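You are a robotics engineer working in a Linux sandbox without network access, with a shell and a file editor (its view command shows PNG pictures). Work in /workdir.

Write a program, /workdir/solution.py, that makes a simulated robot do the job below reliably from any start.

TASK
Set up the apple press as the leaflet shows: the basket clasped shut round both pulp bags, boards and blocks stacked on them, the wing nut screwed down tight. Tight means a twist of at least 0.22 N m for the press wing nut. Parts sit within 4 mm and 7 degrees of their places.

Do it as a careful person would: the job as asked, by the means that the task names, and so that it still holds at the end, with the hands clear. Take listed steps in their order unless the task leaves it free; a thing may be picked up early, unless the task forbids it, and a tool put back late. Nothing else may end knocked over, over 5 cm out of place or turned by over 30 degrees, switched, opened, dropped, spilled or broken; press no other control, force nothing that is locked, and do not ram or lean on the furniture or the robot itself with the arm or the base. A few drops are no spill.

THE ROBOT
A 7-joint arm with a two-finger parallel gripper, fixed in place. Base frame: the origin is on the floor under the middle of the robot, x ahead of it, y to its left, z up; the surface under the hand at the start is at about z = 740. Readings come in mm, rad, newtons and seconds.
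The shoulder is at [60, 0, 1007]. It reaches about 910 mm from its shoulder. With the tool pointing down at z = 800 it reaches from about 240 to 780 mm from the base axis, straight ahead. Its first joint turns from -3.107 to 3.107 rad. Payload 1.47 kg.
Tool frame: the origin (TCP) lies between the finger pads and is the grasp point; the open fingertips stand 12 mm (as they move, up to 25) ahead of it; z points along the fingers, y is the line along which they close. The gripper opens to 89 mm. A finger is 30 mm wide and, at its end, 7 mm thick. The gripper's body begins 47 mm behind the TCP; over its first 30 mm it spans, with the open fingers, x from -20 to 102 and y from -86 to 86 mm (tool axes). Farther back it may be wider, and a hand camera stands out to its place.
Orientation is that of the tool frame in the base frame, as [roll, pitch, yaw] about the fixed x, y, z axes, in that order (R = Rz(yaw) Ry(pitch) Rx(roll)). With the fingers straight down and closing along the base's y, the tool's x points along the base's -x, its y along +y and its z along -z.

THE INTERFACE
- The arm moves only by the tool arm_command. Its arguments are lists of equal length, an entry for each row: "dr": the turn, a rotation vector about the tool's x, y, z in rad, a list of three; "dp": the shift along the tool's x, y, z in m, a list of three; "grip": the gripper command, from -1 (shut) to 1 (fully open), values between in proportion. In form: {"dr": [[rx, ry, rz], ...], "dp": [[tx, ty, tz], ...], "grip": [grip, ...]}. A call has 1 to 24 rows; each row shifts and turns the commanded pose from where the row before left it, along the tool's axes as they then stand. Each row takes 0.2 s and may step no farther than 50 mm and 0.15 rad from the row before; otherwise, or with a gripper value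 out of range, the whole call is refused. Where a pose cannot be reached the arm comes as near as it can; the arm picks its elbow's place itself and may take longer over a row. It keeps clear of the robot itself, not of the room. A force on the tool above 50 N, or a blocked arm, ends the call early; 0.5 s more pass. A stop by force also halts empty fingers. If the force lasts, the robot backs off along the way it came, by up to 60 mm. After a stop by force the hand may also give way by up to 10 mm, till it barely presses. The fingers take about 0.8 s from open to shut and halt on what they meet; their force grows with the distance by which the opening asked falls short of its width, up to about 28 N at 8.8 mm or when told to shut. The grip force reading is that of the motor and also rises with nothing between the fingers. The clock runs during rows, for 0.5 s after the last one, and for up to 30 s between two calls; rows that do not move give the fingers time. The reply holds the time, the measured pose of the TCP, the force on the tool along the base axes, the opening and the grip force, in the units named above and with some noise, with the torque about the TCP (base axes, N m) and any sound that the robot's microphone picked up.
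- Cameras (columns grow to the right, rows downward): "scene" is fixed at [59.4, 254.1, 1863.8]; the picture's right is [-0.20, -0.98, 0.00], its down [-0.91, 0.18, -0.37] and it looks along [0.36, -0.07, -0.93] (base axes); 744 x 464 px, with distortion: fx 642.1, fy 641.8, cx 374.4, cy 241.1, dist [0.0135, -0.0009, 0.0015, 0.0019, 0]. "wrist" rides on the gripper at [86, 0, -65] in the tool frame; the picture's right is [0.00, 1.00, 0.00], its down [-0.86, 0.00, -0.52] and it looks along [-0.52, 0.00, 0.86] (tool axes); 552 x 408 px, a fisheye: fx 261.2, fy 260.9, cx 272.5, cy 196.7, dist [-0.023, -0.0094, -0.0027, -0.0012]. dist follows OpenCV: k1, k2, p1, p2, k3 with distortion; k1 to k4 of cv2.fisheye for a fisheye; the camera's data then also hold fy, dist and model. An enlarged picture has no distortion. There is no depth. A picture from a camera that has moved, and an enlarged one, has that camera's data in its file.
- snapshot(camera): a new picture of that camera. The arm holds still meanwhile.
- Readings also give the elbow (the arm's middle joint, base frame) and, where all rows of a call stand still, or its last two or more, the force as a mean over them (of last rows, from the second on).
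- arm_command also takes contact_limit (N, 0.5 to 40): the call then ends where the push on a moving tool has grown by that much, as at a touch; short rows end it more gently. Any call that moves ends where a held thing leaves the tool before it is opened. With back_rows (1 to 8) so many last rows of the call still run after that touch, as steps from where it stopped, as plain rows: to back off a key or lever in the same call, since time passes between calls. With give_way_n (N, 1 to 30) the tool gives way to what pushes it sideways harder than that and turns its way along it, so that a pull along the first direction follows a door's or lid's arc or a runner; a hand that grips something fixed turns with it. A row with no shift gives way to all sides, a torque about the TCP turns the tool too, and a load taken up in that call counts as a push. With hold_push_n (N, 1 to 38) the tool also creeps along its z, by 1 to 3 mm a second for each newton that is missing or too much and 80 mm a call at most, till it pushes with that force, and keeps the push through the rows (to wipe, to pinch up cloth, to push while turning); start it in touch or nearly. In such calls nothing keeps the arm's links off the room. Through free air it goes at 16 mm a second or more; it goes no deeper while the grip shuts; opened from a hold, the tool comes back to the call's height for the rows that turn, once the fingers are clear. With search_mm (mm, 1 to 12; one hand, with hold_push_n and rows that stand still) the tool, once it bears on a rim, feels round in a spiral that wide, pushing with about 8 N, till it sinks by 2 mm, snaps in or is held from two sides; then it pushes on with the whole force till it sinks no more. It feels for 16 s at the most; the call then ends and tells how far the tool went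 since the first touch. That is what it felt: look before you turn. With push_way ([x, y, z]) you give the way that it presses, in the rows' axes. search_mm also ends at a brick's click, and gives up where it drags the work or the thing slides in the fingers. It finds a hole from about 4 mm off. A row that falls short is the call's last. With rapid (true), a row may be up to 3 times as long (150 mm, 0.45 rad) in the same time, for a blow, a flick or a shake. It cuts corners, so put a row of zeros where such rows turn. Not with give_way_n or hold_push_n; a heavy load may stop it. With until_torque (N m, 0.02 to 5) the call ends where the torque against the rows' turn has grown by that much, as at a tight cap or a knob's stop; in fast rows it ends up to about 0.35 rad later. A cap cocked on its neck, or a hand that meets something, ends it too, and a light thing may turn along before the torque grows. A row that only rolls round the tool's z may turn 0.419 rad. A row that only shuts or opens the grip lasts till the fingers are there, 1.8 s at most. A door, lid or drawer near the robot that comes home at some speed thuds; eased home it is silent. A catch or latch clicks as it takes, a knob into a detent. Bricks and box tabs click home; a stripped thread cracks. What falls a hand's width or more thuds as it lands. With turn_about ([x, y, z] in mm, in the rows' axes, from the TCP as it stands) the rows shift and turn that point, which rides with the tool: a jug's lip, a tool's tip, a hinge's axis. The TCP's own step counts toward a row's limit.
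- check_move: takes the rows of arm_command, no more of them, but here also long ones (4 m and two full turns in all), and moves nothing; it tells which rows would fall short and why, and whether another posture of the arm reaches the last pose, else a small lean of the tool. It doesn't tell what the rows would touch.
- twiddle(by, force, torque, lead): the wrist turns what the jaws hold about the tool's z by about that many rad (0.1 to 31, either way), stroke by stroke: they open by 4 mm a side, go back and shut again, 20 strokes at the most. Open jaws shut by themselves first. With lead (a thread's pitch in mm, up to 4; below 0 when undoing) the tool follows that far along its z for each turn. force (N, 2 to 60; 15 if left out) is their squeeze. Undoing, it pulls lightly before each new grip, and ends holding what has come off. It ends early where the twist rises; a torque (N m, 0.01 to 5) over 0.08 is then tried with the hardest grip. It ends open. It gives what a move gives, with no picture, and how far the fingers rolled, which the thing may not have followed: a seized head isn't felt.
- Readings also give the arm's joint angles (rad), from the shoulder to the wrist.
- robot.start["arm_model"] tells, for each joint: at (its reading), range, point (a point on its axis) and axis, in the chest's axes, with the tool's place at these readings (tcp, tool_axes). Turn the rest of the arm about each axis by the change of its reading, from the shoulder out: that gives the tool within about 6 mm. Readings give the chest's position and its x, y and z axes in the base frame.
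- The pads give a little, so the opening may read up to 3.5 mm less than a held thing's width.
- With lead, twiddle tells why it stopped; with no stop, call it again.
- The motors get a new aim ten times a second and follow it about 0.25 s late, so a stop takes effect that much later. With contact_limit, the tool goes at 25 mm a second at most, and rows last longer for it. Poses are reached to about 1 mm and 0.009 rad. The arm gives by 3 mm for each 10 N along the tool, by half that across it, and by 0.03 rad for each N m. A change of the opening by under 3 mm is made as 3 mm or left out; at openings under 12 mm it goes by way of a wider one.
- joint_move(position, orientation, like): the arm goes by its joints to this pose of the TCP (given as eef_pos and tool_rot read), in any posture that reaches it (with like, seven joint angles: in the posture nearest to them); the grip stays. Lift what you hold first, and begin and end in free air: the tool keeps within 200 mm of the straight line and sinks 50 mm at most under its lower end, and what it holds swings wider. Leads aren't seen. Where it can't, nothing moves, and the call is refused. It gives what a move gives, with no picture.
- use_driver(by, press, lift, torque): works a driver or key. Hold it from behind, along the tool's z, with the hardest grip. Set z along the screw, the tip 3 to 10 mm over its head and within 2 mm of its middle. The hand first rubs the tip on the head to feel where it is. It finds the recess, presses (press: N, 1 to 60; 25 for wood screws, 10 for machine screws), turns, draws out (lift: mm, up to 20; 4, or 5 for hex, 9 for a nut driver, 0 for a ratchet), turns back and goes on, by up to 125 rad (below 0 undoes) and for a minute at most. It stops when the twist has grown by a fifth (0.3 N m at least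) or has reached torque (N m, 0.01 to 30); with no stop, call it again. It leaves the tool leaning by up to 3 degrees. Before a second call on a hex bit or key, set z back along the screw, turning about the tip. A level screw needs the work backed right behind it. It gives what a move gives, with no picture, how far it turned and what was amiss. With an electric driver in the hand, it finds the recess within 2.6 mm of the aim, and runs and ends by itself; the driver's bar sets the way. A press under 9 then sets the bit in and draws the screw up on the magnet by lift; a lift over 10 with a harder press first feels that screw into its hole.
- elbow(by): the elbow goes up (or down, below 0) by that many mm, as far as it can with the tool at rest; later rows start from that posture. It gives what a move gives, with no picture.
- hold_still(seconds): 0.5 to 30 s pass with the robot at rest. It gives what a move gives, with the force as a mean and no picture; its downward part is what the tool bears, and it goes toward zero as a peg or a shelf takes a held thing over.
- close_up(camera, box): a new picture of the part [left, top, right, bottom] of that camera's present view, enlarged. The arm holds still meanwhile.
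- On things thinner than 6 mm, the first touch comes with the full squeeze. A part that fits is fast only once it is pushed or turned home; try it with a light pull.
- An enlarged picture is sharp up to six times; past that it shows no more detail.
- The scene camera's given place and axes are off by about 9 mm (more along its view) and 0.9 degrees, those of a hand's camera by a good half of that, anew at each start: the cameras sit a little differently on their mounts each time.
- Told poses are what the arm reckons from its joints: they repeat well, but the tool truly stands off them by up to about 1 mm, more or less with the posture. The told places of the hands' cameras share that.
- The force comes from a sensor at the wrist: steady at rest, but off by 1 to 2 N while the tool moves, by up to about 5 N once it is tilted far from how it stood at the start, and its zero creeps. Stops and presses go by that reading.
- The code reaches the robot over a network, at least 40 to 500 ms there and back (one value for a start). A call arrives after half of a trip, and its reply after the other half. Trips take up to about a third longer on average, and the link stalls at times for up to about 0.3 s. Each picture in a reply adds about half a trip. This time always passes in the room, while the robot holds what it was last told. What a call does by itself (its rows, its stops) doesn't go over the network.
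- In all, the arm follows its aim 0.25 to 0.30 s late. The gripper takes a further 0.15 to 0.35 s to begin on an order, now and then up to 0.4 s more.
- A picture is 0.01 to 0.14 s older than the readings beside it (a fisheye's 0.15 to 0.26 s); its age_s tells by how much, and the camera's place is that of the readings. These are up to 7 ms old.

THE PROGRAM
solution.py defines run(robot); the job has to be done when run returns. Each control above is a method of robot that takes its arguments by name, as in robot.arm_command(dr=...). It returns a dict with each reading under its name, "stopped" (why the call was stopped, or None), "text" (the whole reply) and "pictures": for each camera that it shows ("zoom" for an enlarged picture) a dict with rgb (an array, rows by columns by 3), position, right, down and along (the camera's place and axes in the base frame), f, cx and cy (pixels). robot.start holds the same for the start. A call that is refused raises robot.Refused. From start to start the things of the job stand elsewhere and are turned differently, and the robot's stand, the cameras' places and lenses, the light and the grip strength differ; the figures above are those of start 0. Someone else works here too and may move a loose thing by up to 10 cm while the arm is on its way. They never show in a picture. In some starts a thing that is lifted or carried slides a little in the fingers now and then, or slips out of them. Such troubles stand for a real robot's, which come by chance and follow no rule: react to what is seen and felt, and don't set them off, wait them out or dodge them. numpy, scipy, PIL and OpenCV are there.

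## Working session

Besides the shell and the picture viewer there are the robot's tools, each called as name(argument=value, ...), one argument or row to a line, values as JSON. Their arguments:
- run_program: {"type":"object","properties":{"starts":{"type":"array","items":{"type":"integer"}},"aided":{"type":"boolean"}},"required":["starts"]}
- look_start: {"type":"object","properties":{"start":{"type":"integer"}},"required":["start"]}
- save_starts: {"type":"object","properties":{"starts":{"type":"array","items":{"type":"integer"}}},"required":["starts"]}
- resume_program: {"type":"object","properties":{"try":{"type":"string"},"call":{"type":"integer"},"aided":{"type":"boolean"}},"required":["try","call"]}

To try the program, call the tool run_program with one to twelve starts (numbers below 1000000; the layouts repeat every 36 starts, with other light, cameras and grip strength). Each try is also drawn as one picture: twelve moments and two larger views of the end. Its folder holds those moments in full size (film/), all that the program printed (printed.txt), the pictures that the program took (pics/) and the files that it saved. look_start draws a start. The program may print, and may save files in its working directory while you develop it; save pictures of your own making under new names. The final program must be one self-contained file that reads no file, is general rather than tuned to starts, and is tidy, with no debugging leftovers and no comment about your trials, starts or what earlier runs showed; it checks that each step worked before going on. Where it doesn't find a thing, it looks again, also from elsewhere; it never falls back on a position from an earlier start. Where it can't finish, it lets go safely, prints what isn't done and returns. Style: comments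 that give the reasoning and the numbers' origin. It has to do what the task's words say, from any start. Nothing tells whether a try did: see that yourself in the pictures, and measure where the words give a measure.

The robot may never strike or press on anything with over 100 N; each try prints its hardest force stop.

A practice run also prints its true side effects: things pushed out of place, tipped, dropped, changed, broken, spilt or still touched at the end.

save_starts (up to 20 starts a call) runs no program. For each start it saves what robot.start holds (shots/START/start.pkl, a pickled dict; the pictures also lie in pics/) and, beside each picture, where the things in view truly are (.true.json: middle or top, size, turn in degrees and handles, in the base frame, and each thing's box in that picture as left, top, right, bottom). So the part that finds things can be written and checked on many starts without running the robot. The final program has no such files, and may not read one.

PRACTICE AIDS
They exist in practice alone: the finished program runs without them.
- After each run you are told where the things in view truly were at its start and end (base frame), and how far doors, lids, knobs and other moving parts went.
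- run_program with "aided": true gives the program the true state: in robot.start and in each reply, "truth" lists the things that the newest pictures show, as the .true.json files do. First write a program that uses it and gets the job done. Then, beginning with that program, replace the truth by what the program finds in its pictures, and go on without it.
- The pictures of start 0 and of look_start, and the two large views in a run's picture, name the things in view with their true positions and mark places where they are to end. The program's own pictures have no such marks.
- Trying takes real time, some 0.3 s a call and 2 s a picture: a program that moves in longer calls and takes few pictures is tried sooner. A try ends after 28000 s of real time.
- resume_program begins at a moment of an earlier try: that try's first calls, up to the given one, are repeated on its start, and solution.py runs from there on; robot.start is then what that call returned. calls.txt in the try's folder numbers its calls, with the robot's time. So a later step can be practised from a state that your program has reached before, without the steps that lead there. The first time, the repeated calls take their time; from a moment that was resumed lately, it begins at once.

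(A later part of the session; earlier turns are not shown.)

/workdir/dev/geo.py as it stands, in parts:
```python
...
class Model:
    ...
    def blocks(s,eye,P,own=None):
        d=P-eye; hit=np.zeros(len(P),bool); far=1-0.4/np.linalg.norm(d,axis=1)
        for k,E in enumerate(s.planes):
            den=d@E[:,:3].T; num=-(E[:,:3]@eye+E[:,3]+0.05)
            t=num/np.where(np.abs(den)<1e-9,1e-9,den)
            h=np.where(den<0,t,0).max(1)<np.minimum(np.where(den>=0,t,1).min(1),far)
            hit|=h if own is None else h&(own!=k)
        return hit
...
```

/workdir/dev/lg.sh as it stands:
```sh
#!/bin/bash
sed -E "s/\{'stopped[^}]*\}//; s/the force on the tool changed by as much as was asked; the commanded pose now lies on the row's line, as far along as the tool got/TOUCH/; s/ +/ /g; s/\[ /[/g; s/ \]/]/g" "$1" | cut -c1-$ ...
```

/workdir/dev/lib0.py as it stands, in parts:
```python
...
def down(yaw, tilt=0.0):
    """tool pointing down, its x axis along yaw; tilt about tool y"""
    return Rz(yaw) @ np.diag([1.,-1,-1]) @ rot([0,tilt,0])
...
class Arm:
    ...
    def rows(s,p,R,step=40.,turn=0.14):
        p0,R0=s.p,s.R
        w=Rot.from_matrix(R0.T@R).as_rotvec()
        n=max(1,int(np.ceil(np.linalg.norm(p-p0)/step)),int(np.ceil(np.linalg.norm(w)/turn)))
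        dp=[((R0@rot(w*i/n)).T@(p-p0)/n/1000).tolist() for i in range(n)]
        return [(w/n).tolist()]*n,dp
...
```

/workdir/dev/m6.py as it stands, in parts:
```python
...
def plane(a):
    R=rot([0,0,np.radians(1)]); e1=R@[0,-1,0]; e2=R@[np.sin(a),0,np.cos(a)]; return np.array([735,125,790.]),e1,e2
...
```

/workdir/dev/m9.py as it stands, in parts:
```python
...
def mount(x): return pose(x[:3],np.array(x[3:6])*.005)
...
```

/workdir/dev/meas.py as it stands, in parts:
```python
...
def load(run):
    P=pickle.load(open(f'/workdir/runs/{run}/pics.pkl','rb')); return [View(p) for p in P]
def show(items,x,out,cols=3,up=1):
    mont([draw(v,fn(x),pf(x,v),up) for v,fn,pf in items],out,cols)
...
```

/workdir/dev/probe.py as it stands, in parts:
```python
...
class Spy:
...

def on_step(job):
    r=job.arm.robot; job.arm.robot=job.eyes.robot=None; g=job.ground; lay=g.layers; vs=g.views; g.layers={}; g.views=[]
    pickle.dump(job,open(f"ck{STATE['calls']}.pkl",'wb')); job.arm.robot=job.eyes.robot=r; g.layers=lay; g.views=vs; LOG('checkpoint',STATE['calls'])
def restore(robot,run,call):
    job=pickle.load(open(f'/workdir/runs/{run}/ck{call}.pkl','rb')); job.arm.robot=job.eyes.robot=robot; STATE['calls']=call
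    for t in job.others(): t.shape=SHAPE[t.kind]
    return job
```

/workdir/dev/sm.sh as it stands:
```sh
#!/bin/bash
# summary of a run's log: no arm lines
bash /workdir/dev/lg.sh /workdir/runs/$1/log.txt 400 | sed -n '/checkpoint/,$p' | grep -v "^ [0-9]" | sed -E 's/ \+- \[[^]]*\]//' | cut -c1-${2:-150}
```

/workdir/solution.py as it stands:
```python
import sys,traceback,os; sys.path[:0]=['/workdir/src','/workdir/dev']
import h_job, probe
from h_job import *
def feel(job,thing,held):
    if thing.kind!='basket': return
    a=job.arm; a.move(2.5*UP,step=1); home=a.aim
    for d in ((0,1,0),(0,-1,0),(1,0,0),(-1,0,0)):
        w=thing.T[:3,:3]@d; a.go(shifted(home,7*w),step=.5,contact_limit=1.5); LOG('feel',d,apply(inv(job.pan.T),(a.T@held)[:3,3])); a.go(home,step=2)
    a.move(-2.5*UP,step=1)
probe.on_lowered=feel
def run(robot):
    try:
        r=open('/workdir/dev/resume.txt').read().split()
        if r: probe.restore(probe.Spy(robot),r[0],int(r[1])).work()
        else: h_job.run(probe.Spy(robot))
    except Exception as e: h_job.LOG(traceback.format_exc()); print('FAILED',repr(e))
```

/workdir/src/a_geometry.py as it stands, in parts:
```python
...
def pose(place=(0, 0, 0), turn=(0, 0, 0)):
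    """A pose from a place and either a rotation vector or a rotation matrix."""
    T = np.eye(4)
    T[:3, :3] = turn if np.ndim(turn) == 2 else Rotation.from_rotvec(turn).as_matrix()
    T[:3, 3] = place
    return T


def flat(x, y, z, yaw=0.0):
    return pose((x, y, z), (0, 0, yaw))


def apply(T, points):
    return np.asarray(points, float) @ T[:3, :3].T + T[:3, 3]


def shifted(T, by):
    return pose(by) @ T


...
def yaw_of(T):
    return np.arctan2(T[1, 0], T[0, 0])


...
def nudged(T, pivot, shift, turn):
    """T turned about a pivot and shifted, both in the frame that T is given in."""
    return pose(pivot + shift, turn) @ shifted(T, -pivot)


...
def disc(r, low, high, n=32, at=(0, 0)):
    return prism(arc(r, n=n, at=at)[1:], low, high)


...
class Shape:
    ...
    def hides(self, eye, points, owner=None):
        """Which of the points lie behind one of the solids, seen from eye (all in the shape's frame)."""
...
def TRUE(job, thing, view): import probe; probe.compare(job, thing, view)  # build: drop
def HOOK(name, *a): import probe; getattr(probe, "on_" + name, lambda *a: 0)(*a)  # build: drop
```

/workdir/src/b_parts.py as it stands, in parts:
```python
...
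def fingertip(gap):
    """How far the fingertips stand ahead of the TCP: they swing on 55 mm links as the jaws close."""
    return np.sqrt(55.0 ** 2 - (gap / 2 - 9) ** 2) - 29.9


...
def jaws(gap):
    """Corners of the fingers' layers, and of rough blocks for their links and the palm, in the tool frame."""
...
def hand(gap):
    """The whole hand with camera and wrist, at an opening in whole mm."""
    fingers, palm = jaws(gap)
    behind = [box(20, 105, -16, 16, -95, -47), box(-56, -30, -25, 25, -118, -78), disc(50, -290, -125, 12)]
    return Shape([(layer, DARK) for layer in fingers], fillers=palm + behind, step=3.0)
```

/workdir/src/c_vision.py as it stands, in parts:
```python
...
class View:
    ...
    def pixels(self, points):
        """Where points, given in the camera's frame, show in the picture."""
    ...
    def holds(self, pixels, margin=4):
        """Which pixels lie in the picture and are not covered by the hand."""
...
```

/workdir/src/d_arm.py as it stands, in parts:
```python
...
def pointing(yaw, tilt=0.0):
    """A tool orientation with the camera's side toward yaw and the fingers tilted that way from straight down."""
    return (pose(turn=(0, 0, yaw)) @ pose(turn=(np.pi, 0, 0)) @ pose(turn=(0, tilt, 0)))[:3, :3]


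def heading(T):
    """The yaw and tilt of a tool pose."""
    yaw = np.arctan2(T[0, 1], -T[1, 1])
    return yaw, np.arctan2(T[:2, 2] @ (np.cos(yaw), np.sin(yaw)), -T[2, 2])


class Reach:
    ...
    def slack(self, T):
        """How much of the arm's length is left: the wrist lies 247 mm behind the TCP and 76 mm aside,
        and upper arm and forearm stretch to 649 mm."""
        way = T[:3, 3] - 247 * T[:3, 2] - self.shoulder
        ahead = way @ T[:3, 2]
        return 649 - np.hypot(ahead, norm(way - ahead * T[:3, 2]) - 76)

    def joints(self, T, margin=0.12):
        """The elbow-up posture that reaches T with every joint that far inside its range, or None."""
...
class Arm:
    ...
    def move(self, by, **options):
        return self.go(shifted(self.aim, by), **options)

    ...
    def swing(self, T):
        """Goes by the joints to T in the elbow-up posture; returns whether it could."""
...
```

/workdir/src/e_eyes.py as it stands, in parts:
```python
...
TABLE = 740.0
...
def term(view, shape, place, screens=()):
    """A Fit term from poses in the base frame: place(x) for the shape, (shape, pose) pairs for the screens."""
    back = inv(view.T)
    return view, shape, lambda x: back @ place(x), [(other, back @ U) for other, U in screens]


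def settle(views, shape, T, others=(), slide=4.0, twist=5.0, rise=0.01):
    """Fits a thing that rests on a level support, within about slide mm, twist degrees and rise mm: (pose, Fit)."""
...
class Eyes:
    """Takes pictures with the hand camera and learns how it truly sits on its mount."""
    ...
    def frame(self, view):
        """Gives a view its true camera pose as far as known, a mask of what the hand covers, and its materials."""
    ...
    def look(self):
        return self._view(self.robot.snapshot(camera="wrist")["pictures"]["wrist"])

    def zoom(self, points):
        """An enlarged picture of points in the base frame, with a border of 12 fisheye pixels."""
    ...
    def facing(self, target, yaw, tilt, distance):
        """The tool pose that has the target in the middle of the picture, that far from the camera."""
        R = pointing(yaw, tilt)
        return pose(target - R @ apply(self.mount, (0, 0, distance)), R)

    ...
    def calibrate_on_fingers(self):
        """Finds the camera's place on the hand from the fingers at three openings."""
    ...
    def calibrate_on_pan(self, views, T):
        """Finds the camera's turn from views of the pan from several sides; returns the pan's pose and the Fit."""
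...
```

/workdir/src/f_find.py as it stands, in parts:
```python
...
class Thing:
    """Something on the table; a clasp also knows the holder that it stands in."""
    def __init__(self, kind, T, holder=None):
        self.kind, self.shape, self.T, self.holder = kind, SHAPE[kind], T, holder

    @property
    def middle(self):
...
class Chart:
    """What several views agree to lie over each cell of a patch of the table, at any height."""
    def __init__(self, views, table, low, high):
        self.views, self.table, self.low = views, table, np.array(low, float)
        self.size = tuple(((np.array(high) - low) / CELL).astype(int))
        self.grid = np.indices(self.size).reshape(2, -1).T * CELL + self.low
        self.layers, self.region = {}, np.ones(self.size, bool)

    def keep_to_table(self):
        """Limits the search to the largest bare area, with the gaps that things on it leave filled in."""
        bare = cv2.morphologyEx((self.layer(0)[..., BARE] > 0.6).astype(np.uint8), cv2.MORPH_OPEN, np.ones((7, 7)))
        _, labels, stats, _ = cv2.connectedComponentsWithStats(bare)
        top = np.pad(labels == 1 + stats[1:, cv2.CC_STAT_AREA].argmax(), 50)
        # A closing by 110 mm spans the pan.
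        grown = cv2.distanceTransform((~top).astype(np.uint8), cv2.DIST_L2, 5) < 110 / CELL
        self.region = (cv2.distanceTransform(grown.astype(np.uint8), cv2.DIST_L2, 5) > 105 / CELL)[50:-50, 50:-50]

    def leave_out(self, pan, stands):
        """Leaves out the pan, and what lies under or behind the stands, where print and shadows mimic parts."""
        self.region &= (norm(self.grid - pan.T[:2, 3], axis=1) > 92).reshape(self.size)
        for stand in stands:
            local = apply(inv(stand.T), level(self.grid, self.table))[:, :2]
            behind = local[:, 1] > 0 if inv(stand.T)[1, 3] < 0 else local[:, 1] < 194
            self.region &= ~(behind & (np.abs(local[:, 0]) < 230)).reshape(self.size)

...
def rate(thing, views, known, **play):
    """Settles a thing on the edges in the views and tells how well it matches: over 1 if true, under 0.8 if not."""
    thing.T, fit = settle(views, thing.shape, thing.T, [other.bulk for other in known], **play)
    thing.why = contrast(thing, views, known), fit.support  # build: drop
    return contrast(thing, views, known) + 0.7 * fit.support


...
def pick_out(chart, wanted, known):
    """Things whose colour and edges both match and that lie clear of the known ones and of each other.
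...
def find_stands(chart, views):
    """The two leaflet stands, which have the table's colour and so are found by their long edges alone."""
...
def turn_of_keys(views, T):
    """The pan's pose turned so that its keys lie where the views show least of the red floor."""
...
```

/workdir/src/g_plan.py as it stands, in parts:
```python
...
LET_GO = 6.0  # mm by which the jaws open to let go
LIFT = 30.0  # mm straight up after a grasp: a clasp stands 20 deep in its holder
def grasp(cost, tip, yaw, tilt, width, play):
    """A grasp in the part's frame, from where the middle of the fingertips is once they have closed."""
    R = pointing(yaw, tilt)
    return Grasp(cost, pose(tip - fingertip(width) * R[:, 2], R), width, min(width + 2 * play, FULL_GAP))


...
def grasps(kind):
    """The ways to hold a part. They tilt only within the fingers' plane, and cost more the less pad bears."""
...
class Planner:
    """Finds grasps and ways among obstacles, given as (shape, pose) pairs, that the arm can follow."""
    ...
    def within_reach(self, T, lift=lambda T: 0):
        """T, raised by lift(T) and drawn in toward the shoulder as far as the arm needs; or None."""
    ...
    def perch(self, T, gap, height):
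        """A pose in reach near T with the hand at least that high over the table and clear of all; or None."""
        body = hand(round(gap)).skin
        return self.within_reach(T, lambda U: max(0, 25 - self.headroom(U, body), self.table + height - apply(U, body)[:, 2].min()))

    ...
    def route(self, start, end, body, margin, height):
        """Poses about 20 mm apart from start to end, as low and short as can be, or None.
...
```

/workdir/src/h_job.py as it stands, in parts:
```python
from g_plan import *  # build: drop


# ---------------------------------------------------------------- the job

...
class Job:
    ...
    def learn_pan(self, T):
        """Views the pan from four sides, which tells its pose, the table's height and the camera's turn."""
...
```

View /workdir/tmp/a.png

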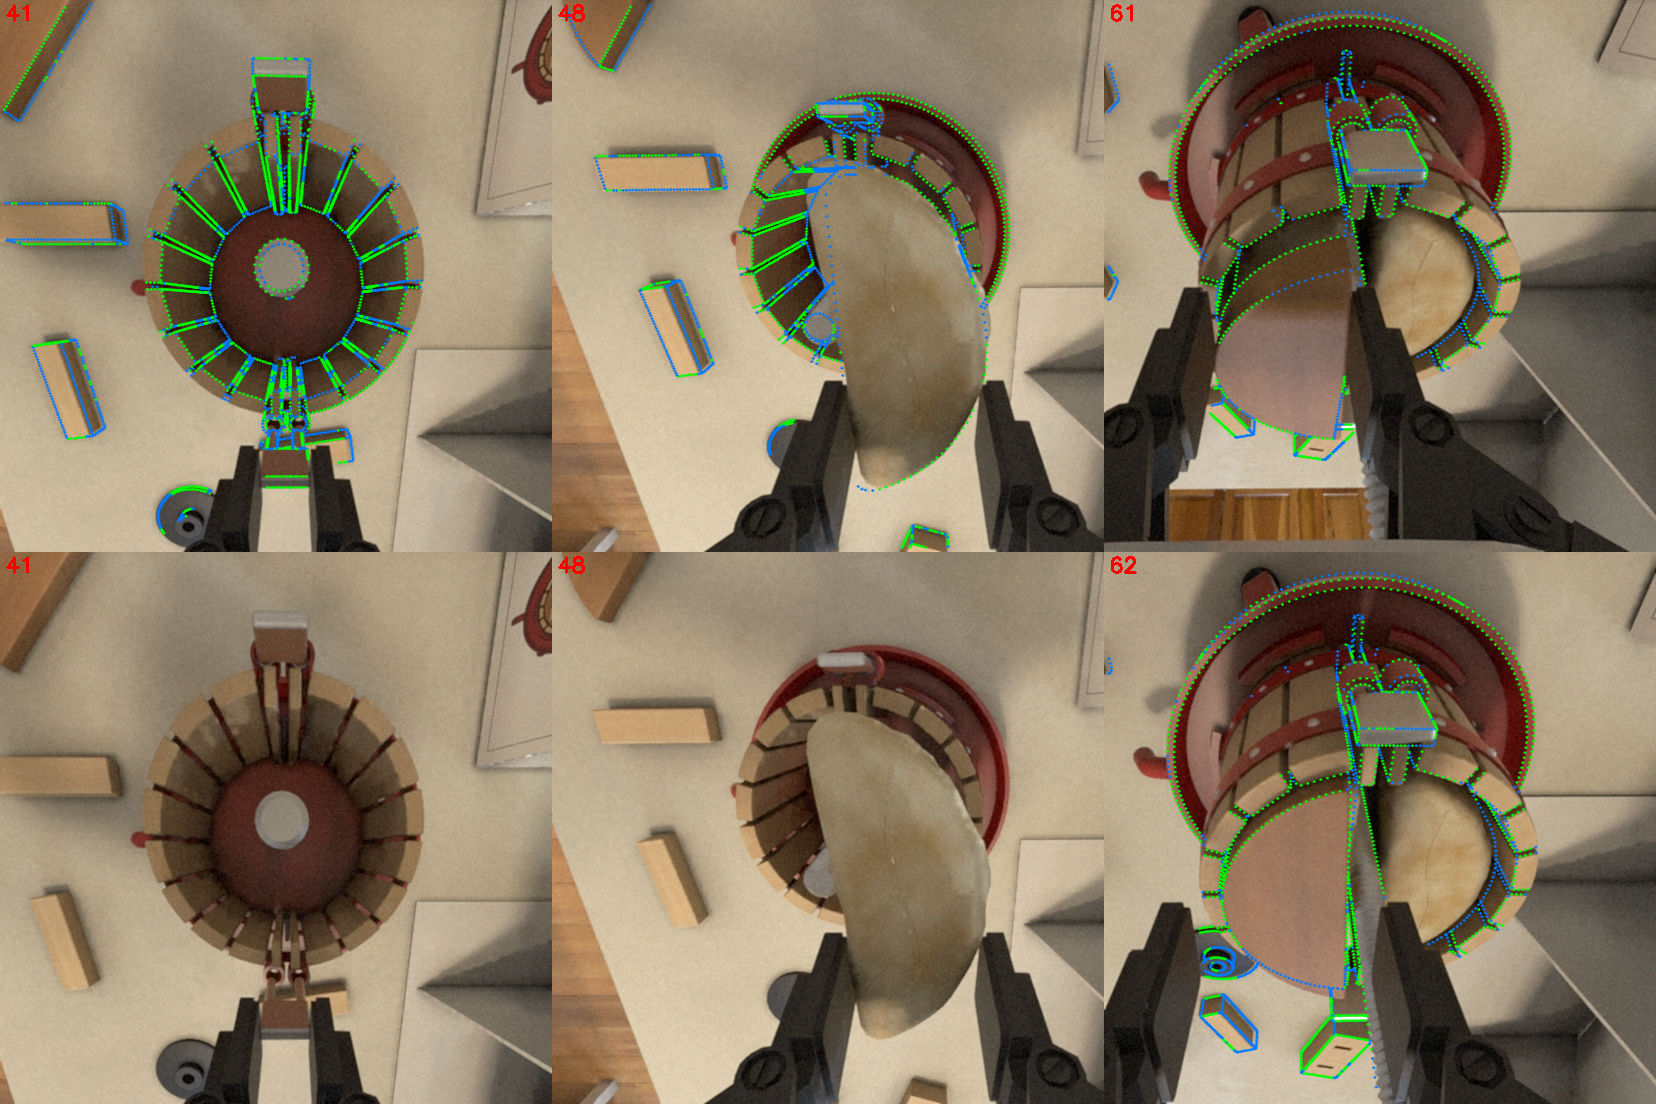

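```bash
cd /workdir
tail -25 runs/011_start0/solution.py | cut -c1-220; bash dev/lg.sh runs/011_start0/log.txt 260 | tail -14; ls -l --time-style=full-iso runs/018_start2/{solution.py,ck34.pkl,ck324.pkl,film.png} | cut -c24-; python -c "
import pickle;print(pickle.load(open('shots/0/start.pkl','rb'))['arm_model']['range'])"
```

```text
import sys; sys.path.insert(0,'/workdir/dev')
from tr import *
from job0 import shot
def run(robot):
    a=Arm(robot); parts=parts_of(robot.start['truth']); pan=[T for k,T in parts if k=='pan'][0]; nut=[T for k,T in parts if k=='nut'][0]
    def tell():
        LOG([(t['centre'],t['yaw'],t['tilt']) for t in shot(a,'nut x',[150,60,400,310])['truth'] if t['name'] in('press wing nut','press pan')])
    g=grasp(0,(0,0,7),0,0,31,7)
    a.jaws(g.opening); a.swing(shifted(nut@g.T,250*UP)); a.go(nut@g.T); a.jaws(0); a.move(60*UP,step=15); a.move(180*UP,step=20)
    on=pan@flat(0,0,215,0)@g.T; on[:3,:3]=pointing(a.reach.bearing(on[:3,3])+2.6)
    a.go(shifted(on,25*UP),step=20); a.go(shifted(on,5*UP)); tell()
    a.move(-16*UP,step=1,contact_limit=4); tell()
    for i in range(4):
        a.rows([pose(turn=(0,0,.15))]*9,hold_push_n=4,until_torque=.2); LOG(a.joints[6])
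    tell()
    a.jaws(45); a.move(30*UP); tell(); a.rows([pose(turn=(0,0,-np.pi/8))]*8); a.move(-30*UP); a.jaws(0); a.move(3*UP,step=1,contact_limit=5); tell()
    a.jaws(45); a.move(12*UP); 
    r=robot.twiddle(by=6.28,lead=3); LOG(r['text']); a._read(r); a.aim=a.T; tell()
    a.move(40*UP)
mean force: [-0.39, 0.0, 0.54]
ft_torque: [-0.01, 0.0, 0.0]
finger_gap: 0.0
grip_force: 22.1
joint angles: [0.347, 0.003, 0.0, 1.951, 0.0, 1.189, -0.346]
elbow: [109.9, 18.0, 1300.0]
chest position: [-0.1, -0.0, 1007.1]
chest axes: [[1.0, 0.0, 0.0], [0.0, 1.0, 0.0], [0.0, 0.0, 1.0]]
fingers rolled: 0.0
strokes: 0
stopped: the grip shut on nothing
 60.3 [507.4 161.9 996.2] F [-0.4 0. 0.5] T [-1. 0. 0.] gap 0.0 the grip shut on nothing {'fingers rolled': 0.0, 'strokes': 0}
[([499.0, 162.0, 847.0], -90.0, 0), ([508.0, 162.0, 961.0], -140.0, 0)]
 62.7 [507.6 161.7 1036.3] F [-0.3 0.3 -0.3] T [-3. -5. 1.] gap 44.8 
t 50947493 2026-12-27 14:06:42.433321675 +0000 runs/018_start2/ck324.pkl
t 50681541 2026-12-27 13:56:54.489301412 +0000 runs/018_start2/ck34.pkl
t  1565995 1970-01-01 00:00:00.000000000 +0000 runs/018_start2/film.png
t      749 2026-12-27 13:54:31.938647824 +0000 runs/018_start2/solution.py
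[[-3.05433, 3.05433], [-2.02458, 2.05949], [-3.05433, 3.05433], [-0.05236, 3.15905], [-3.05433, 3.05433], [-1.65806, 3.10669], [-3.05433, 3.05433]]
```

```bash
cd /workdir; df -h . | tail -1; rm -f runs/017_start2/ck*.pkl; python - <<'E'
s=open('src/h_job.py').read()
head=s[:s.index("# ---------------------------------------------------------------- the job")]
scout='''# ---------------------------------------------------------------- knowing where things are

COUNTS = dict(basket=2, bag=2, holder=1, board=2, nut=1, plate=1, block=4)
ALOFT = 280.0  # a height over the table that clears the spindle (215 mm) and the stands (264 mm)


class Unfinished(Exception):
    """The job cannot go on."""


class Lost(Exception):
    """A thing is not where it was thought to be."""

    def __init__(self, thing):
        self.thing = thing


class Scout:
    """Keeps track of the stands, the loose parts, and the press with the parts that already sit in it."""

    def __init__(self, robot):
        self.arm = Arm(robot)
        self.eyes, self.reach = Eyes(robot, self.arm), self.arm.reach
        self.table, self.home, self.ground = TABLE, None, None
        self.stands, self.loose, self.press = [], [], []

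    @property
    def pan(self):
        return self.press[0]

    def others(self, but=None):
        return [other for other in self.stands + self.loose + self.press if other is not but]

    def planner(self, but=None):
        return Planner(self.reach, self.table, [other.bulk for other in self.others(but)])

    def solids(self, but=None):
        """All things as (shape, pose) pairs, with the pan as the hollow thing that it is."""
        return [(other.shape, other.T) for other in self.others(but)]

    def travel(self, T, height=ALOFT):
        """Brings the empty hand to T, at least that high over the table on the way."""
        way = self.planner().route(self.arm.aim, T, hand(round(self.arm.gap)).skin, 25, height)
        if way is None or self.arm.go(*way, step=45, turn=0.14, rest=2):
            raise Unfinished("the hand found no free way")

    def outlook(self, bearing, r, tilt):
        """A pose 360 mm over the table, well above the stands, with the camera on the far side."""
        return pose((*self.reach.shoulder[:2] + r * np.array([np.cos(bearing), np.sin(bearing)]), TABLE + 360),
                    pointing(bearing, tilt))

    def sweep(self, bearings):
        """Fisheye views by turns of the near and the far part of the table."""
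        views = []
        for bearing, (r, tilt) in zip(rad(bearings), itertools.cycle([(350, 0.55), (510, 0.8)])):
            self.travel(self.outlook(bearing, r, tilt))
            views.append(self.eyes.look())
        return views

    def circle(self, place, sides):
        """Brings the camera to face a place from each of the sides that is in reach, pausing at each."""
        planner = self.planner()
        for side in sides:
            poses = [self.eyes.facing(place, self.reach.bearing(place) + side, tilt, 360) for tilt in (0, 0.15, 0.3, 0.45)]
            T = planner.perch(next((T for T in poses if self.reach.slack(T) > 20), poses[-1]), self.arm.gap, ALOFT)
            if T is not None:
                self.travel(T)
                yield

    def chart(self, views):
        """A Chart of the views; the first one also finds the table's outline."""
        if self.ground is None:
            spots = np.array([view.T[:2, 3] for view in views])
            chart = Chart(views, self.table, spots.min(0) - 430, spots.max(0) + 430)
            self.ground = chart.low, chart.high, chart.table_top()
        low, high, top = self.ground
        chart = Chart(views, self.table, low, high)
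        chart.region = top.copy()
        return chart

    def learn_pan(self, views):
        """Finds the pan and views it from four sides, which also tells the table's height and the camera's turn."""
        pans = pick_out(self.chart(views), [("pan", 1, [np.eye(4)])], self.stands)
        if not pans:
            raise Unfinished("the pan was not found")
        T = pans[0].T
        self.press = pans
        views = [self.eyes.zoom(apply(T, SHAPE["pan"].corners)) for _ in self.circle(apply(T, 70 * UP), (-2.3, -0.8, 0.8, 2.3))]
        T, fit = self.eyes.calibrate_on_pan(views, turn_of_keys(views, settle(views, SHAPE["pan"], T, twist=0.1)[0]))
        if len(views) < 3 or fit.support < 0.4:
            raise Unfinished("the pan could not be measured")
        self.pan.T, self.home, self.table = T, T, T[2, 3]

    def missing(self):
        found = collections.Counter(thing.kind for thing in self.others())
        return {kind: count - found[kind] for kind, count in COUNTS.items() if count > found[kind]}

    def gather(self, views):
        """Adds the missing parts that the views show."""
        chart = self.chart(views)
        chart.leave_out(self.pan, self.stands)
        found = pick_out(chart, [(kind, count, [np.eye(4)]) for kind, count in self.missing().items()], self.others())
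        self.loose += found
        for holder in (thing for thing in found if thing.kind == "holder"):
            self.loose += [Thing("clasp", holder.T @ slot, holder) for slot in holder.slots]

    def survey(self):
        self.eyes.calibrate_on_fingers()
        # The arm starts with its elbow aside and its camera toward itself; all plans assume the elbow up.
        if not any(self.arm.swing(self.outlook(bearing, r, 0.3)) for r in (470, 540, 400) for bearing in (0, 0.4, -0.4)):
            raise Unfinished("the arm could not raise its elbow")
        views = self.sweep(np.linspace(-42, 94, 9))
        self.learn_pan(views)
        views = [self.eyes.frame(view) for view in views]
        self.stands = find_stands(self.chart(views), views[1::2])
        self.gather(views)

    def forget(self, thing):
        self.loose = [other for other in self.loose if thing not in (other, other.holder)]

    def search(self, place):
        """Looks round a place from three sides, and brings what is known of the things there up to date."""
        views = [self.eyes.look() for _ in self.circle(place, (-1.2, 0, 1.2))]
        if self.press_support(views) < 0.2:
            self.learn_pan(views)
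        for thing in [thing for thing in self.loose if not thing.holder and norm(thing.middle - place) < 170]:
            if rate(thing, views, self.others(thing), slide=2, twist=2) < 0.8:
                self.forget(thing)
        self.gather(views)

    def sight(self, thing, view, slide):
        """Measures a loose part, or the holder that it stands in."""
        seen = thing.holder or thing
        before = seen.T
        rating = rate(seen, [view], self.others(seen), slide=slide, twist=slide)
        LOG("sight", seen.kind, seen.middle, seen.middle - apply(before, seen.shape.middle), np.array(seen.why) * 100, round(rating, 2)); TRUE(self, seen, view)  # build: drop
        for rider in self.loose:
            if rider.holder is seen:
                rider.T = seen.T @ inv(before) @ rider.T
        if rating < 0.85:
            raise Lost(seen)

    def fit_press(self, views, screens, kinds=("pan", "basket", "board", "block")):
        """Fits the pan and the parts in it as one body; returns the pan's pose and the Fit.

        Its height and turn were measured from four sides and only a little is left to them, while the
        arm's own error shifts it by a millimetre or so from one posture to the next.
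        """
        start = shifted(self.home, (self.pan.T - self.home)[:3, 3] * (1, 1, 0))

        def moved(x):
            return shifted(start, x[:3]) @ flat(0, 0, 0, x[3])

        terms = [term(view, part.shape, lambda x, U=inv(self.pan.T) @ part.T: moved(x) @ U,
                      screens + [(other.shape, other.T) for other in self.press if other is not part])
                 for view in views for part in self.press if part.kind in kinds]
        fit = Fit(terms, [1.5, 1.5, 0.5, 0.002], 5)
        LOG("  press", moved(fit.x)[:3, 3], fit.x * (1, 1, 1, 57), f"{fit.support:.2f} n{fit.count:.0f}")  # build: drop
        return moved(fit.x), fit

    def press_support(self, views, but=None):
        """How well the views show the press in its place; 1 if too little of that place shows to tell."""
        fit = self.fit_press(views, [other.bulk for other in self.loose + self.stands])[1]
        return fit.support if fit.count > 60 else 1.0

    def find_press(self, view, thing, **options):
        """Moves the press to where a picture shows it, which also shows the part in hand."""
        T, fit = self.fit_press([view], [(thing.shape, thing.T)], **options)
        if fit.support < 0.2:
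            raise Lost(self.pan)
        change = T @ inv(self.pan.T)
        for part in self.press:
            part.T = change @ part.T
'''
open('src/h_scout.py','w').write("from g_plan import *  # build: drop\n\n\n"+scout)
job='''from h_scout import *  # build: drop


# ---------------------------------------------------------------- the job

# What goes where, in the leaflet's order: a kind of part and its seats in the pan's frame. Halves are
# aimed outward by half their play, so that they clear each other, the keys and the spindle.
HALF_TURN = flat(0, 0, 0, np.pi)
STEPS = [(kind, [seat] if kind in ("plate", "nut") else [seat, HALF_TURN @ seat]) for kind, seat in [
    ("basket", flat(0, 1.3, FLOOR)), ("clasp", flat(EYE_X, 0, 98)), ("bag", flat(0, 0.8, FLOOR)),
    ("board", flat(0, 1.4, 130)), ("block", flat(21, 0, 144, np.pi / 2)), ("block", flat(0, 21, 164)),
    ("plate", flat(0, 0, 184)), ("nut", flat(0, 0, SPINDLE_TOP - 2))]]
# How high over its seat a part is lined up: about 10 mm over the rim, eye or spindle that it has to pass.
HOVER = dict(basket=24, clasp=35, bag=104, board=18, block=12, plate=41, nut=12)
# How far a part may be let go over its seat where the fingers do not fit into the basket or between blocks.
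MOST_DROP = dict(bag=33, board=5, block=3)
# Where to aim, one try after the other, when a part lands on a rim: the play is only about 1 mm each way.
RETRIES = [(0, 0), (0, 1), (0, -1), (1.3, 0), (-1.3, 0), (1, 1.8), (-1, -1.8)]
TIGHT = 0.33  # N m: half as much again as the 0.22 asked for, since the reading is good to only 0.03


def flipped(kind):
    return nudged(np.eye(4), SHAPE[kind].middle, np.zeros(3), (0, np.pi, 0))


def symmetries(kind):
    """The turns after which a part looks the same."""
    turns = [flat(0, 0, 0, rad(a)) for a in range(0, 360, dict(plate=30, nut=30, clasp=180, block=180).get(kind, 360))]
    return turns + [turn @ flipped(kind) for turn in turns if kind in ("bag", "board", "block")]


class Hold:
    """A part in the jaws: its pose T in the tool's frame, and the way that the tool has come with it."""

    def __init__(self, thing, g, tool):
        self.thing, self.grasp, self.trail = thing, g, [tool]
        self.first = self.T = inv(tool) @ thing.T
        self.body = np.r_[hand(round(g.width)).skin, apply(self.T, thing.shape.skin)]
        # Flat pads let a part slide and swing in their plane. Curved parts are only pinched along a
        # line, so they also twist about what was upright when they were taken, by up to 5 degrees.
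        upright = tool[2, :3]
        self.axes = np.array([np.cross((0, 1, 0), upright), (0, 1, 0), upright]).T
        twist = dict(basket=0.03, nut=0.03, bag=0.06, board=0.06).get(thing.kind, 0.01)
        self.play = np.array([2, 0.5 + 12 * twist, 2, 0.012, 0.05, twist])

    def slid(self, x):
        return nudged(self.first, fingertip(self.grasp.width) * UP, x[:3], self.axes @ x[3:])


class Job(Scout):
    def __init__(self, robot):
        super().__init__(robot)
        self.hold, self.steps = None, [(kind, list(seats)) for kind, seats in STEPS]

    # ------------------------------------------------------------ taking and carrying

    def check_hold(self):
        hold = self.hold
        hold.thing.T = self.arm.T @ hold.T
        if self.arm.gap < hold.grasp.width / 2 or "left the tool" in (self.arm.stopped or ""):
            self.hold = None
            LOG("SLIP", hold.thing.kind, hold.thing.middle)  # build: drop
            raise Lost(hold.thing)

    def take(self, thing, g):
        """Looks at a part, grasps it and lifts it."""
        arm = self.arm
        arm.jaws(g.opening)
        lookout = self.planner().perch(self.eyes.facing(thing.middle, *heading(thing.T @ g.T), 300), g.opening, 235)
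        if lookout is None:
            raise Unfinished(f"no view of the {thing.kind} is in reach")
        self.travel(lookout, 235)
        view = self.eyes.look()
        if self.press_support([view]) < 0.2:
            raise Lost(self.pan)
        self.sight(thing, view, 4)
        # A last look from just above, since the part may have been moved while the arm came down.
        self.travel(shifted(thing.T @ g.T, LIFT * UP), 0)
        seen = thing.holder or thing
        self.sight(thing, self.eyes.zoom(apply(seen.T, seen.shape.corners)), 2.5)
        take = thing.T @ g.T
        arm.go(shifted(take, LIFT * UP))
        stopped = arm.go(take, step=4, contact_limit=5) and arm.T[2, 3] > take[2, 3] + 4
        if stopped or abs(arm.jaws(0) - g.width) > 4:
            arm.jaws(g.opening)
            raise Lost(seen)
        self.hold = Hold(thing, g, arm.T)
        self.follow([shifted(arm.aim, LIFT * UP)], step=8)
        thing.holder = None

    def follow(self, way, **options):
        self.hold.trail += way
        stopped = self.arm.go(*way, **options)
        self.check_hold()
        if stopped:
            raise Lost(self.hold.thing)

    def shows_press(self, T):
        """Whether the camera would see a good part of the press, with the tool and the held part at T."""
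        points = apply(inv(T) @ self.pan.T, disc(70, 57, 130, 12))
        inside = self.eyes.first.holds(self.eyes.first.pixels(apply(inv(self.eyes.mount), points)), 20)
        eye = self.eyes.mount[:3, 3]
        behind = self.hold.thing.shape.hides(apply(inv(self.hold.T), eye), apply(inv(self.hold.T), points))
        return (inside & ~behind).mean() > 0.4

    def carry(self, goal):
        """Carries the part to a goal, with a look at the press on the way, before it could strike a moved one."""
        hold = self.hold
        planner = self.planner(hold.thing)
        end = planner.within_reach(goal @ inv(hold.T))
        way = None if end is None else planner.route(self.arm.aim, end, hold.body, 14, 25)
        if way is None:
            raise Unfinished(f"no way to carry the {hold.thing.kind} was found")
        showing = [k for k, T in enumerate(way[:-1]) if self.shows_press(T)]
        # The pan's radius, 100 mm that it may have been moved, and half a basket.
        afar = [k for k in showing if norm(way[k][:2, 3] - self.pan.T[:2, 3]) > 270]
        for k in afar[-1:] or showing[:1]:
            self.follow(way[:k + 1], step=25)
            way = way[k + 1:]
            if self.press_support([self.eyes.look()]) < 0.2:
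                raise Lost(self.pan)
        self.follow(way, step=25)

    def let_go(self):
        self.arm.jaws(self.arm.gap + LET_GO)
        self.hold = None
        self.arm.move(LIFT * UP, step=8)

    def put_back(self):
        """Carries the part back the way it came and sets it down where it was."""
        source, *way = self.hold.trail
        self.arm.go(*way[::-1], step=25)
        self.arm.go(source, step=3, contact_limit=5)
        self.hold.thing.T = self.arm.T @ self.hold.T
        self.let_go()

    # ------------------------------------------------------------ setting down

    def look_at(self, thing, seat):
        """An enlarged picture of a part and of its seat with 20 mm round it, or with the spindle's top."""
        corners = thing.shape.corners
        around = corners + 20 * np.sign(corners - thing.shape.middle) * (1, 1, 0)
        spindle = disc(10, SPINDLE_TOP, SPINDLE_TOP, 4 * (thing.kind in ("plate", "nut")))
        return self.eyes.zoom(np.r_[apply(thing.T, corners), apply(self.pan.T, np.r_[apply(seat, around), spindle])])

    def measure(self, seat):
        """Finds the held part and the press in one picture, so that the camera's errors cancel."""
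        self.check_hold()
        hold, thing = self.hold, self.hold.thing
        view = self.look_at(thing, seat)
        terms = [term(view, thing.shape, lambda x: view.tool @ hold.slid(x), self.solids(thing))]
        fit = Fit(terms, hold.play, 8)
        if fit.support < 0.4:
            # It may have slid in the fingers.
            fit = max(fit, Fit(terms, hold.play * (3, 1, 3, 1, 3, 1), 20), key=lambda fit: fit.support)
        hold.T = hold.slid(fit.x)
        thing.T = view.tool @ hold.T
        LOG("  held", fit.x * (1, 1, 1, 57, 57, 57), "+-", fit.error * (1, 1, 1, 57, 57, 57), f"{fit.support:.2f} n{fit.count:.0f}")  # build: drop
        if thing.kind in ("plate", "nut"):
            self.find_press(view, thing, kinds=["pan"])
        else:
            self.find_press(view, thing)
        TRUE(self, thing, view)  # build: drop

    def line_up(self, seat):
        """Hovers the part right over its seat, given in the pan's frame."""
        thing = self.hold.thing
        for _ in range(4):
            self.measure(seat)
            hover = shifted(self.pan.T @ seat, HOVER[thing.kind] * UP)
            off = norm((apply(hover, thing.shape.corners) - apply(thing.T, thing.shape.corners))[:, :2], axis=1).max()
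            self.arm.go(hover @ inv(self.hold.T), step=10, rest=2)
            if off < 2.5:
                break

    def lower(self, goal, drop):
        """Lowers the part till it touches or is drop over its goal; returns whether it got there."""
        kind, put = self.hold.thing.kind, shifted(goal @ inv(self.hold.T), drop * UP)
        # Only the clasp has to push, to draw the eyes onto its prongs. More force swings a part in the fingers.
        limit = 6 if kind in ("clasp", "bag") else 3
        if self.arm.aim[2, 3] < put[2, 3] + 45 or not self.arm.go(shifted(put, 40 * UP), step=4, contact_limit=limit):
            self.check_hold()
            self.arm.go(put if drop else shifted(put, -6 * UP), step=1.5, contact_limit=limit)
        self.check_hold()
        short = self.arm.T[2, 3] - put[2, 3]
        LOG("  lowered", round(short, 1), "drop", drop, bool(self.arm.stopped))  # build: drop
        # Rims, keys and eyes stand 6 mm or more over a seat; a board is let go before it is that far in.
        return not self.arm.stopped if kind == "board" else short < 3.5

    def sits(self, thing, seat):
        """Measures a part that has been let go, and tells whether it sits in its seat."""
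        thing.T = self.pan.T @ seat
        view = self.look_at(thing, seat)
        self.find_press(view, thing)
        goal = self.pan.T @ seat
        middle = apply(goal, thing.shape.middle)
        fit = Fit([term(view, thing.shape, lambda x: nudged(goal, middle, x[:3], x[3:]), self.solids(thing))],
                  [1.5, 1.5, 1.2, 0.025, 0.025, 0.03], 7)
        thing.T = nudged(goal, middle, fit.x[:3], fit.x[3:])
        LOG("  seated", fit.x * (1, 1, 1, 57, 57, 57), f"{fit.support:.2f} n{fit.count:.0f}"); TRUE(self, thing, view)  # build: drop
        return True

    def seat(self, thing, plan):
        """Brings a part to its seat; returns whether it sits right there."""
        seat, kind = inv(self.pan.T) @ plan.goal, thing.kind
        outward = (apply(plan.goal, thing.shape.middle) - self.pan.T[:3, 3]) * (1, 1, 0)
        if kind in ("plate", "nut"):
            # A part for the spindle first waits aside, so that the camera sees the spindle's top past it.
            outward = -(plan.goal @ plan.grasp.T)[:3, 0] * (1, 1, 0) * 1.4
        else:
            outward /= norm(outward)
        self.take(thing, plan.grasp)
        self.carry(shifted(plan.goal, 40 * outward + (HOVER[kind] + 8) * UP))
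        for x, y in RETRIES:
            aim = seat @ flat(x, y, 0)
            self.line_up(aim)
            if self.lower(self.pan.T @ aim, plan.drop):
                break
            self.arm.go(shifted(self.pan.T @ aim @ inv(self.hold.T), HOVER[kind] * UP), step=8)
        else:
            raise Unfinished(f"the {kind} would not go into its place")
        if kind == "nut":
            return self.tighten()
        self.let_go()
        return self.sits(thing, seat)

    def tighten(self):
        arm, axis = self.arm, self.pan.T[:3, 3]
        self.hold = None
        for stroke in range(14):
            zero = arm.torque[2]
            while arm.joints[6] < 2.75:
                count = min(12, int((2.9 - arm.joints[6]) / 0.08))
                pivot = inv(arm.aim) @ pose(axis)
                row = pivot @ flat(0, 0, 0, -0.08) @ inv(pivot)
                stopped = arm.rows([row] * count, hold_push_n=4, until_torque=0.1)
                LOG("turn", round(arm.joints[6], 2), arm.torque[2] - zero, arm.T[2, 3] - self.table)  # build: drop
                if stopped or abs(arm.torque[2] - zero) > 0.12:
                    for _ in range(12):
                        arm.rows([pivot @ flat(0, 0, 0, -0.02) @ inv(pivot)] * 2 + [np.eye(4)] * 2)
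                        LOG("slow", arm.joints[6].round(3).item(), (arm.torque[2] - zero).round(3).item(), arm.T[2, 3] - self.table)  # build: drop
                        if abs(arm.torque[2] - zero) > 0.5:
                            break
                    self.let_go()
                    TRUE(self, self.loose[-1], self.eyes.look())  # build: drop
                    return True
            again = nudged(arm.T, axis, np.zeros(3), np.pi * UP)
            arm.jaws(45)
            arm.move(26 * UP, step=15, rest=0)
            arm.rows([pose(turn=(0, 0, -np.pi / 8))] * 8)
            arm.go(shifted(again, 26 * UP), again, step=10)
            arm.jaws(0)

    # ------------------------------------------------------------ the steps

    def plan(self, thing, seat):
        """A Plan for a part to a seat in the pan's frame, or None."""
        goal, choice = self.pan.T @ seat, grasps(thing.kind)
        if thing.kind == "board":
            # A board fits its basket half with only 1.5 mm to spare, so it goes by where that half stands.
            half = min((part for part in self.press if part.kind == "basket"),
                       key=lambda part: norm(part.middle - apply(goal, thing.shape.middle)))
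            goal = flat(*apply(half.T, (0, 0.2, 0))[:2], goal[2, 3], yaw_of(half.T))
        elif thing.kind == "nut":
            choice = [g for g in choice if g.T[2, 2] < -0.999]
        plan = self.planner(thing).plan(thing, choice, [goal @ turn for turn in symmetries(thing.kind)],
                                        HOVER[thing.kind] * UP, self.solids(thing), MOST_DROP.get(thing.kind, 0))
        if plan and thing.kind == "nut":
            # With the wrist wound back, the first stroke takes the nut well onto its thread.
            wrist = self.reach.joints(plan.goal @ plan.grasp.T)[6]
            plan = plan._replace(goal=plan.goal @ flat(0, 0, 0, wrist + 2.2))
        return plan

    def fill(self, kind, seats):
        """Tries to fill one of the seats with the nearest part of the kind."""
        things = [thing for thing in self.loose if thing.kind == kind]
        if not things:
            self.gather(self.sweep(np.linspace(86, -34, 8)))
            if kind not in (thing.kind for thing in self.loose):
                raise Unfinished(f"a {kind} was not found")
            return
        thing = min(things, key=lambda thing: norm(thing.middle - self.pan.middle))
        plans = [(plan, k) for k, seat in enumerate(seats) if (plan := self.plan(thing, seat))]
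        if not plans:
            raise Unfinished(f"no way to take the {kind} was found")
        plan, k = min(plans, key=lambda entry: entry[0].cost)
        LOG("==", kind, f"cost {plan.cost:.1f} drop {plan.drop:.0f} tilt {np.degrees(heading(thing.T @ plan.grasp.T)[1]):.0f}", plan.grasp.T[:3, 3])  # build: drop
        if self.seat(thing, plan):
            del seats[k]
            self.loose.remove(thing)
            self.press.append(thing)

    def recover(self, thing):
        """Frees the hand and looks for a thing that was moved or has slipped out."""
        place = np.r_[thing.middle[:2], self.table + 30]
        if self.hold:
            self.put_back()
        self.arm.jaws(FULL_GAP)
        self.search(place)

    def work(self):
        for kind, seats in self.steps:
            for _ in range(12):
                if seats:
                    HOOK("step", self)  # build: drop
                    try:
                        self.fill(kind, seats)
                    except Lost as lost:
                        LOG("LOST", lost.thing.kind)  # build: drop
                        self.recover(lost.thing)
            if seats:
                raise Unfinished(f"a {kind} did not stay in its place")


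def run(robot):
    job = Job(robot)
    job.survey()
    job.work()
'''
open('src/i_job.py','w').write(job)
s=open('src/f_find.py').read()
s=s.replace("self.views, self.table, self.low = views, table, np.array(low, float)","self.views, self.table, self.low, self.high = views, table, np.array(low, float), high")
s=s.replace('''    def keep_to_table(self):
        """Limits the search to the largest bare area, with the gaps that things on it leave filled in."""''','''    def table_top(self):
        """The cells of the largest bare area, with the gaps that things on it leave filled in."""''')
s=s.replace("        self.region = (cv2.distanceTransform(grown","        return (cv2.distanceTransform(grown")
s=s.replace("        self.kind, self.shape, self.T, self.holder = kind, SHAPE[kind], T, holder\n","        self.kind, self.shape, self.T, self.holder = kind, SHAPE[kind], T, holder\n        self.slots = [flat(x, 0, 4) for x in (-25, 25)]\n")
open('src/f_find.py','w').write(s)
s=open('dev/probe.py').read()
s=s[:s.index("def on_step")]+'''def on_step(job):
    e=job.eyes; r=job.arm.robot; job.arm.robot=e.robot=None; keep=e.fingers,e.first.tones,e.first.materials; e.fingers=[]; e.first.tones=e.first.materials=None
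    sh=[(t,t.shape) for t in job.others()]
    for t,_ in sh: t.shape=None
    pickle.dump(job,open(f"ck{STATE['calls']}.pkl",'wb')); job.arm.robot=e.robot=r; e.fingers,e.first.tones,e.first.materials=keep; LOG('checkpoint',STATE['calls'])
    for t,x in sh: t.shape=x
def restore(robot,run,call):
    job=pickle.load(open(f'/workdir/runs/{run}/ck{call}.pkl','rb')); job.arm.robot=job.eyes.robot=robot; STATE['calls']=call
    for t in job.others(): t.shape=SHAPE[t.kind]
    return job
'''
open('dev/probe.py','w').write(s)
E
rm src/h_job.py runs/018_start2/ck*.pkl; cat > solution.py <<'E'
import sys,traceback,os; sys.path[:0]=['/workdir/src','/workdir/dev']
import i_job, probe
def run(robot):
    try:
        r=open('/workdir/dev/resume.txt').read().split()
        if r: probe.restore(probe.Spy(robot),r[0],int(r[1])).work()
        else: i_job.run(probe.Spy(robot))
    except Exception as e: i_job.LOG(traceback.format_exc()); print('FAILED',repr(e))
E
python -c "
import sys; sys.path[:0]=['src']; import i_job; print(i_job.disc(10,1,1,0).shape)"; python -m pyflakes src/i_job.py 2>&1 | grep -v "may be undefined" | head
```

```text
/dev/vda        252G  2.6G   79G   4% /
(0, 3)
python3.13: No module named pyflakes
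```

run_program(
  starts=[2,0],
  aided=true,
)

```text
start 2: the program ran to its end; ended at 1192 s after 497 calls; force stops 0; side effects: none; picture: runs/019_start2/film.png
truly, at the start (base frame, mm): press pan middle [551.0, 0.0, 847.0], turned -90.0 degrees; basket half middle [485.0, 190.0, 787.0], turned -89.0 degrees; steel clasp middle [585.0, -373.0, 769.0], turned -111.0 degrees; apple pulp bag middle [600.0, 387.0, 784.0], turned -112.0 degrees; half-moon board middle [384.0, 167.0, 747.0], turned 45.0 degrees; basket half middle [606.0, 198.0, 787.0], turned -57.0 degrees; steel clasp middle [567.0, -419.0, 769.0], turned -111.0 degrees; apple pulp bag middle [497.0, 415.0, 784.0], turned 79.0 degrees; half-moon board middle [366.0, 316.0, 747.0], turned -140.0 degrees; press block middle [387.0, 45.0, 750.0], turned 0.0 degrees; press block middle [459.0, -344.0, 750.0], turned -69.0 degrees; press block middle [364.0, -85.0, 750.0], turned 98.0 degrees; press block middle [575.0, -147.0, 750.0], turned -171.0 degrees; thrust plate middle [459.0, -227.0, 748.0], turned -131.0 degrees; press wing nut middle [389.0, -393.0, 752.0], turned -98.0 degrees; leaflet middle [801.0, 267.0, 873.0], turned -89.0 degrees
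truly, at the end (base frame, mm): press pan middle [551.0, 0.0, 847.0], turned -90.0 degrees; basket half middle [528.0, -1.0, 829.0], turned 90.0 degrees; steel clasp middle [560.0, 70.0, 863.0], turned -89.0 degrees; apple pulp bag middle [589.0, -3.0, 826.0], turned -87.0 degrees; half-moon board middle [528.0, -2.0, 877.0], turned 92.0 degrees; basket half middle [592.0, -2.0, 829.0], turned -90.0 degrees; steel clasp middle [560.0, -73.0, 863.0], turned 92.0 degrees; apple pulp bag middle [532.0, -5.0, 826.0], turned 90.0 degrees; half-moon board middle [591.0, -2.0, 877.0], turned -91.0 degrees; press block middle [558.0, -24.0, 894.0], turned 0.0 degrees; press block middle [579.0, -4.0, 914.0], turned -91.0 degrees; press block middle [537.0, -1.0, 914.0], turned 87.0 degrees; press block middle [558.0, 20.0, 894.0], turned 179.0 degrees; thrust plate middle [559.0, -1.0, 932.0], turned -45.0 degrees; press wing nut middle [560.0, 0.0, 952.0], turned 72.0 degrees; leaflet middle [801.0, 267.0, 873.0], turned -89.0 degrees

start 0: the program ran to its end; ended at 1088 s after 268 calls; force stops 0; side effects: none; picture: runs/019_start0/film.png
truly, at the start (base frame, mm): press pan middle [499.0, 162.0, 847.0], turned -90.0 degrees; basket half middle [454.0, 396.0, 787.0], turned -87.0 degrees; steel clasp middle [521.0, -236.0, 769.0], turned -106.0 degrees; apple pulp bag middle [574.0, 514.0, 784.0], turned -21.0 degrees; half-moon board middle [298.0, 348.0, 747.0], turned -82.0 degrees; basket half middle [588.0, 367.0, 787.0], turned -86.0 degrees; steel clasp middle [507.0, -284.0, 769.0], turned -106.0 degrees; apple pulp bag middle [367.0, 399.0, 784.0], turned -90.0 degrees; half-moon board middle [415.0, 565.0, 747.0], turned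 166.0 degrees; press block middle [409.0, -142.0, 750.0], turned 133.0 degrees; press block middle [455.0, 10.0, 750.0], turned 4.0 degrees; press block middle [385.0, -251.0, 750.0], turned -30.0 degrees; press block middle [442.0, -348.0, 750.0], turned -171.0 degrees; thrust plate middle [552.0, -118.0, 748.0], turned 98.0 degrees; press wing nut middle [334.0, -12.0, 752.0], turned 63.0 degrees
truly, at the end (base frame, mm): press pan middle [499.0, 162.0, 847.0], turned -90.0 degrees; basket half middle [541.0, 162.0, 829.0], turned -88.0 degrees; steel clasp middle [510.0, 88.0, 863.0], turned 92.0 degrees; apple pulp bag middle [574.0, 514.0, 784.0], turned -21.0 degrees; half-moon board middle [298.0, 348.0, 747.0], turned -82.0 degrees; basket half middle [476.0, 160.0, 829.0], turned 91.0 degrees; steel clasp middle [506.0, 232.0, 863.0], turned -88.0 degrees; apple pulp bag middle [367.0, 399.0, 784.0], turned -90.0 degrees; half-moon board middle [415.0, 565.0, 747.0], turned 166.0 degrees; press block middle [409.0, -142.0, 750.0], turned 133.0 degrees; press block middle [455.0, 10.0, 750.0], turned 4.0 degrees; press block middle [385.0, -251.0, 750.0], turned -30.0 degrees; press block middle [442.0, -348.0, 750.0], turned -171.0 degrees; thrust plate middle [552.0, -118.0, 748.0], turned 98.0 degrees; press wing nut middle [334.0, -12.0, 752.0], turned 63.0 degrees
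FAILED Unfinished('a bag did not stay in its place')
```

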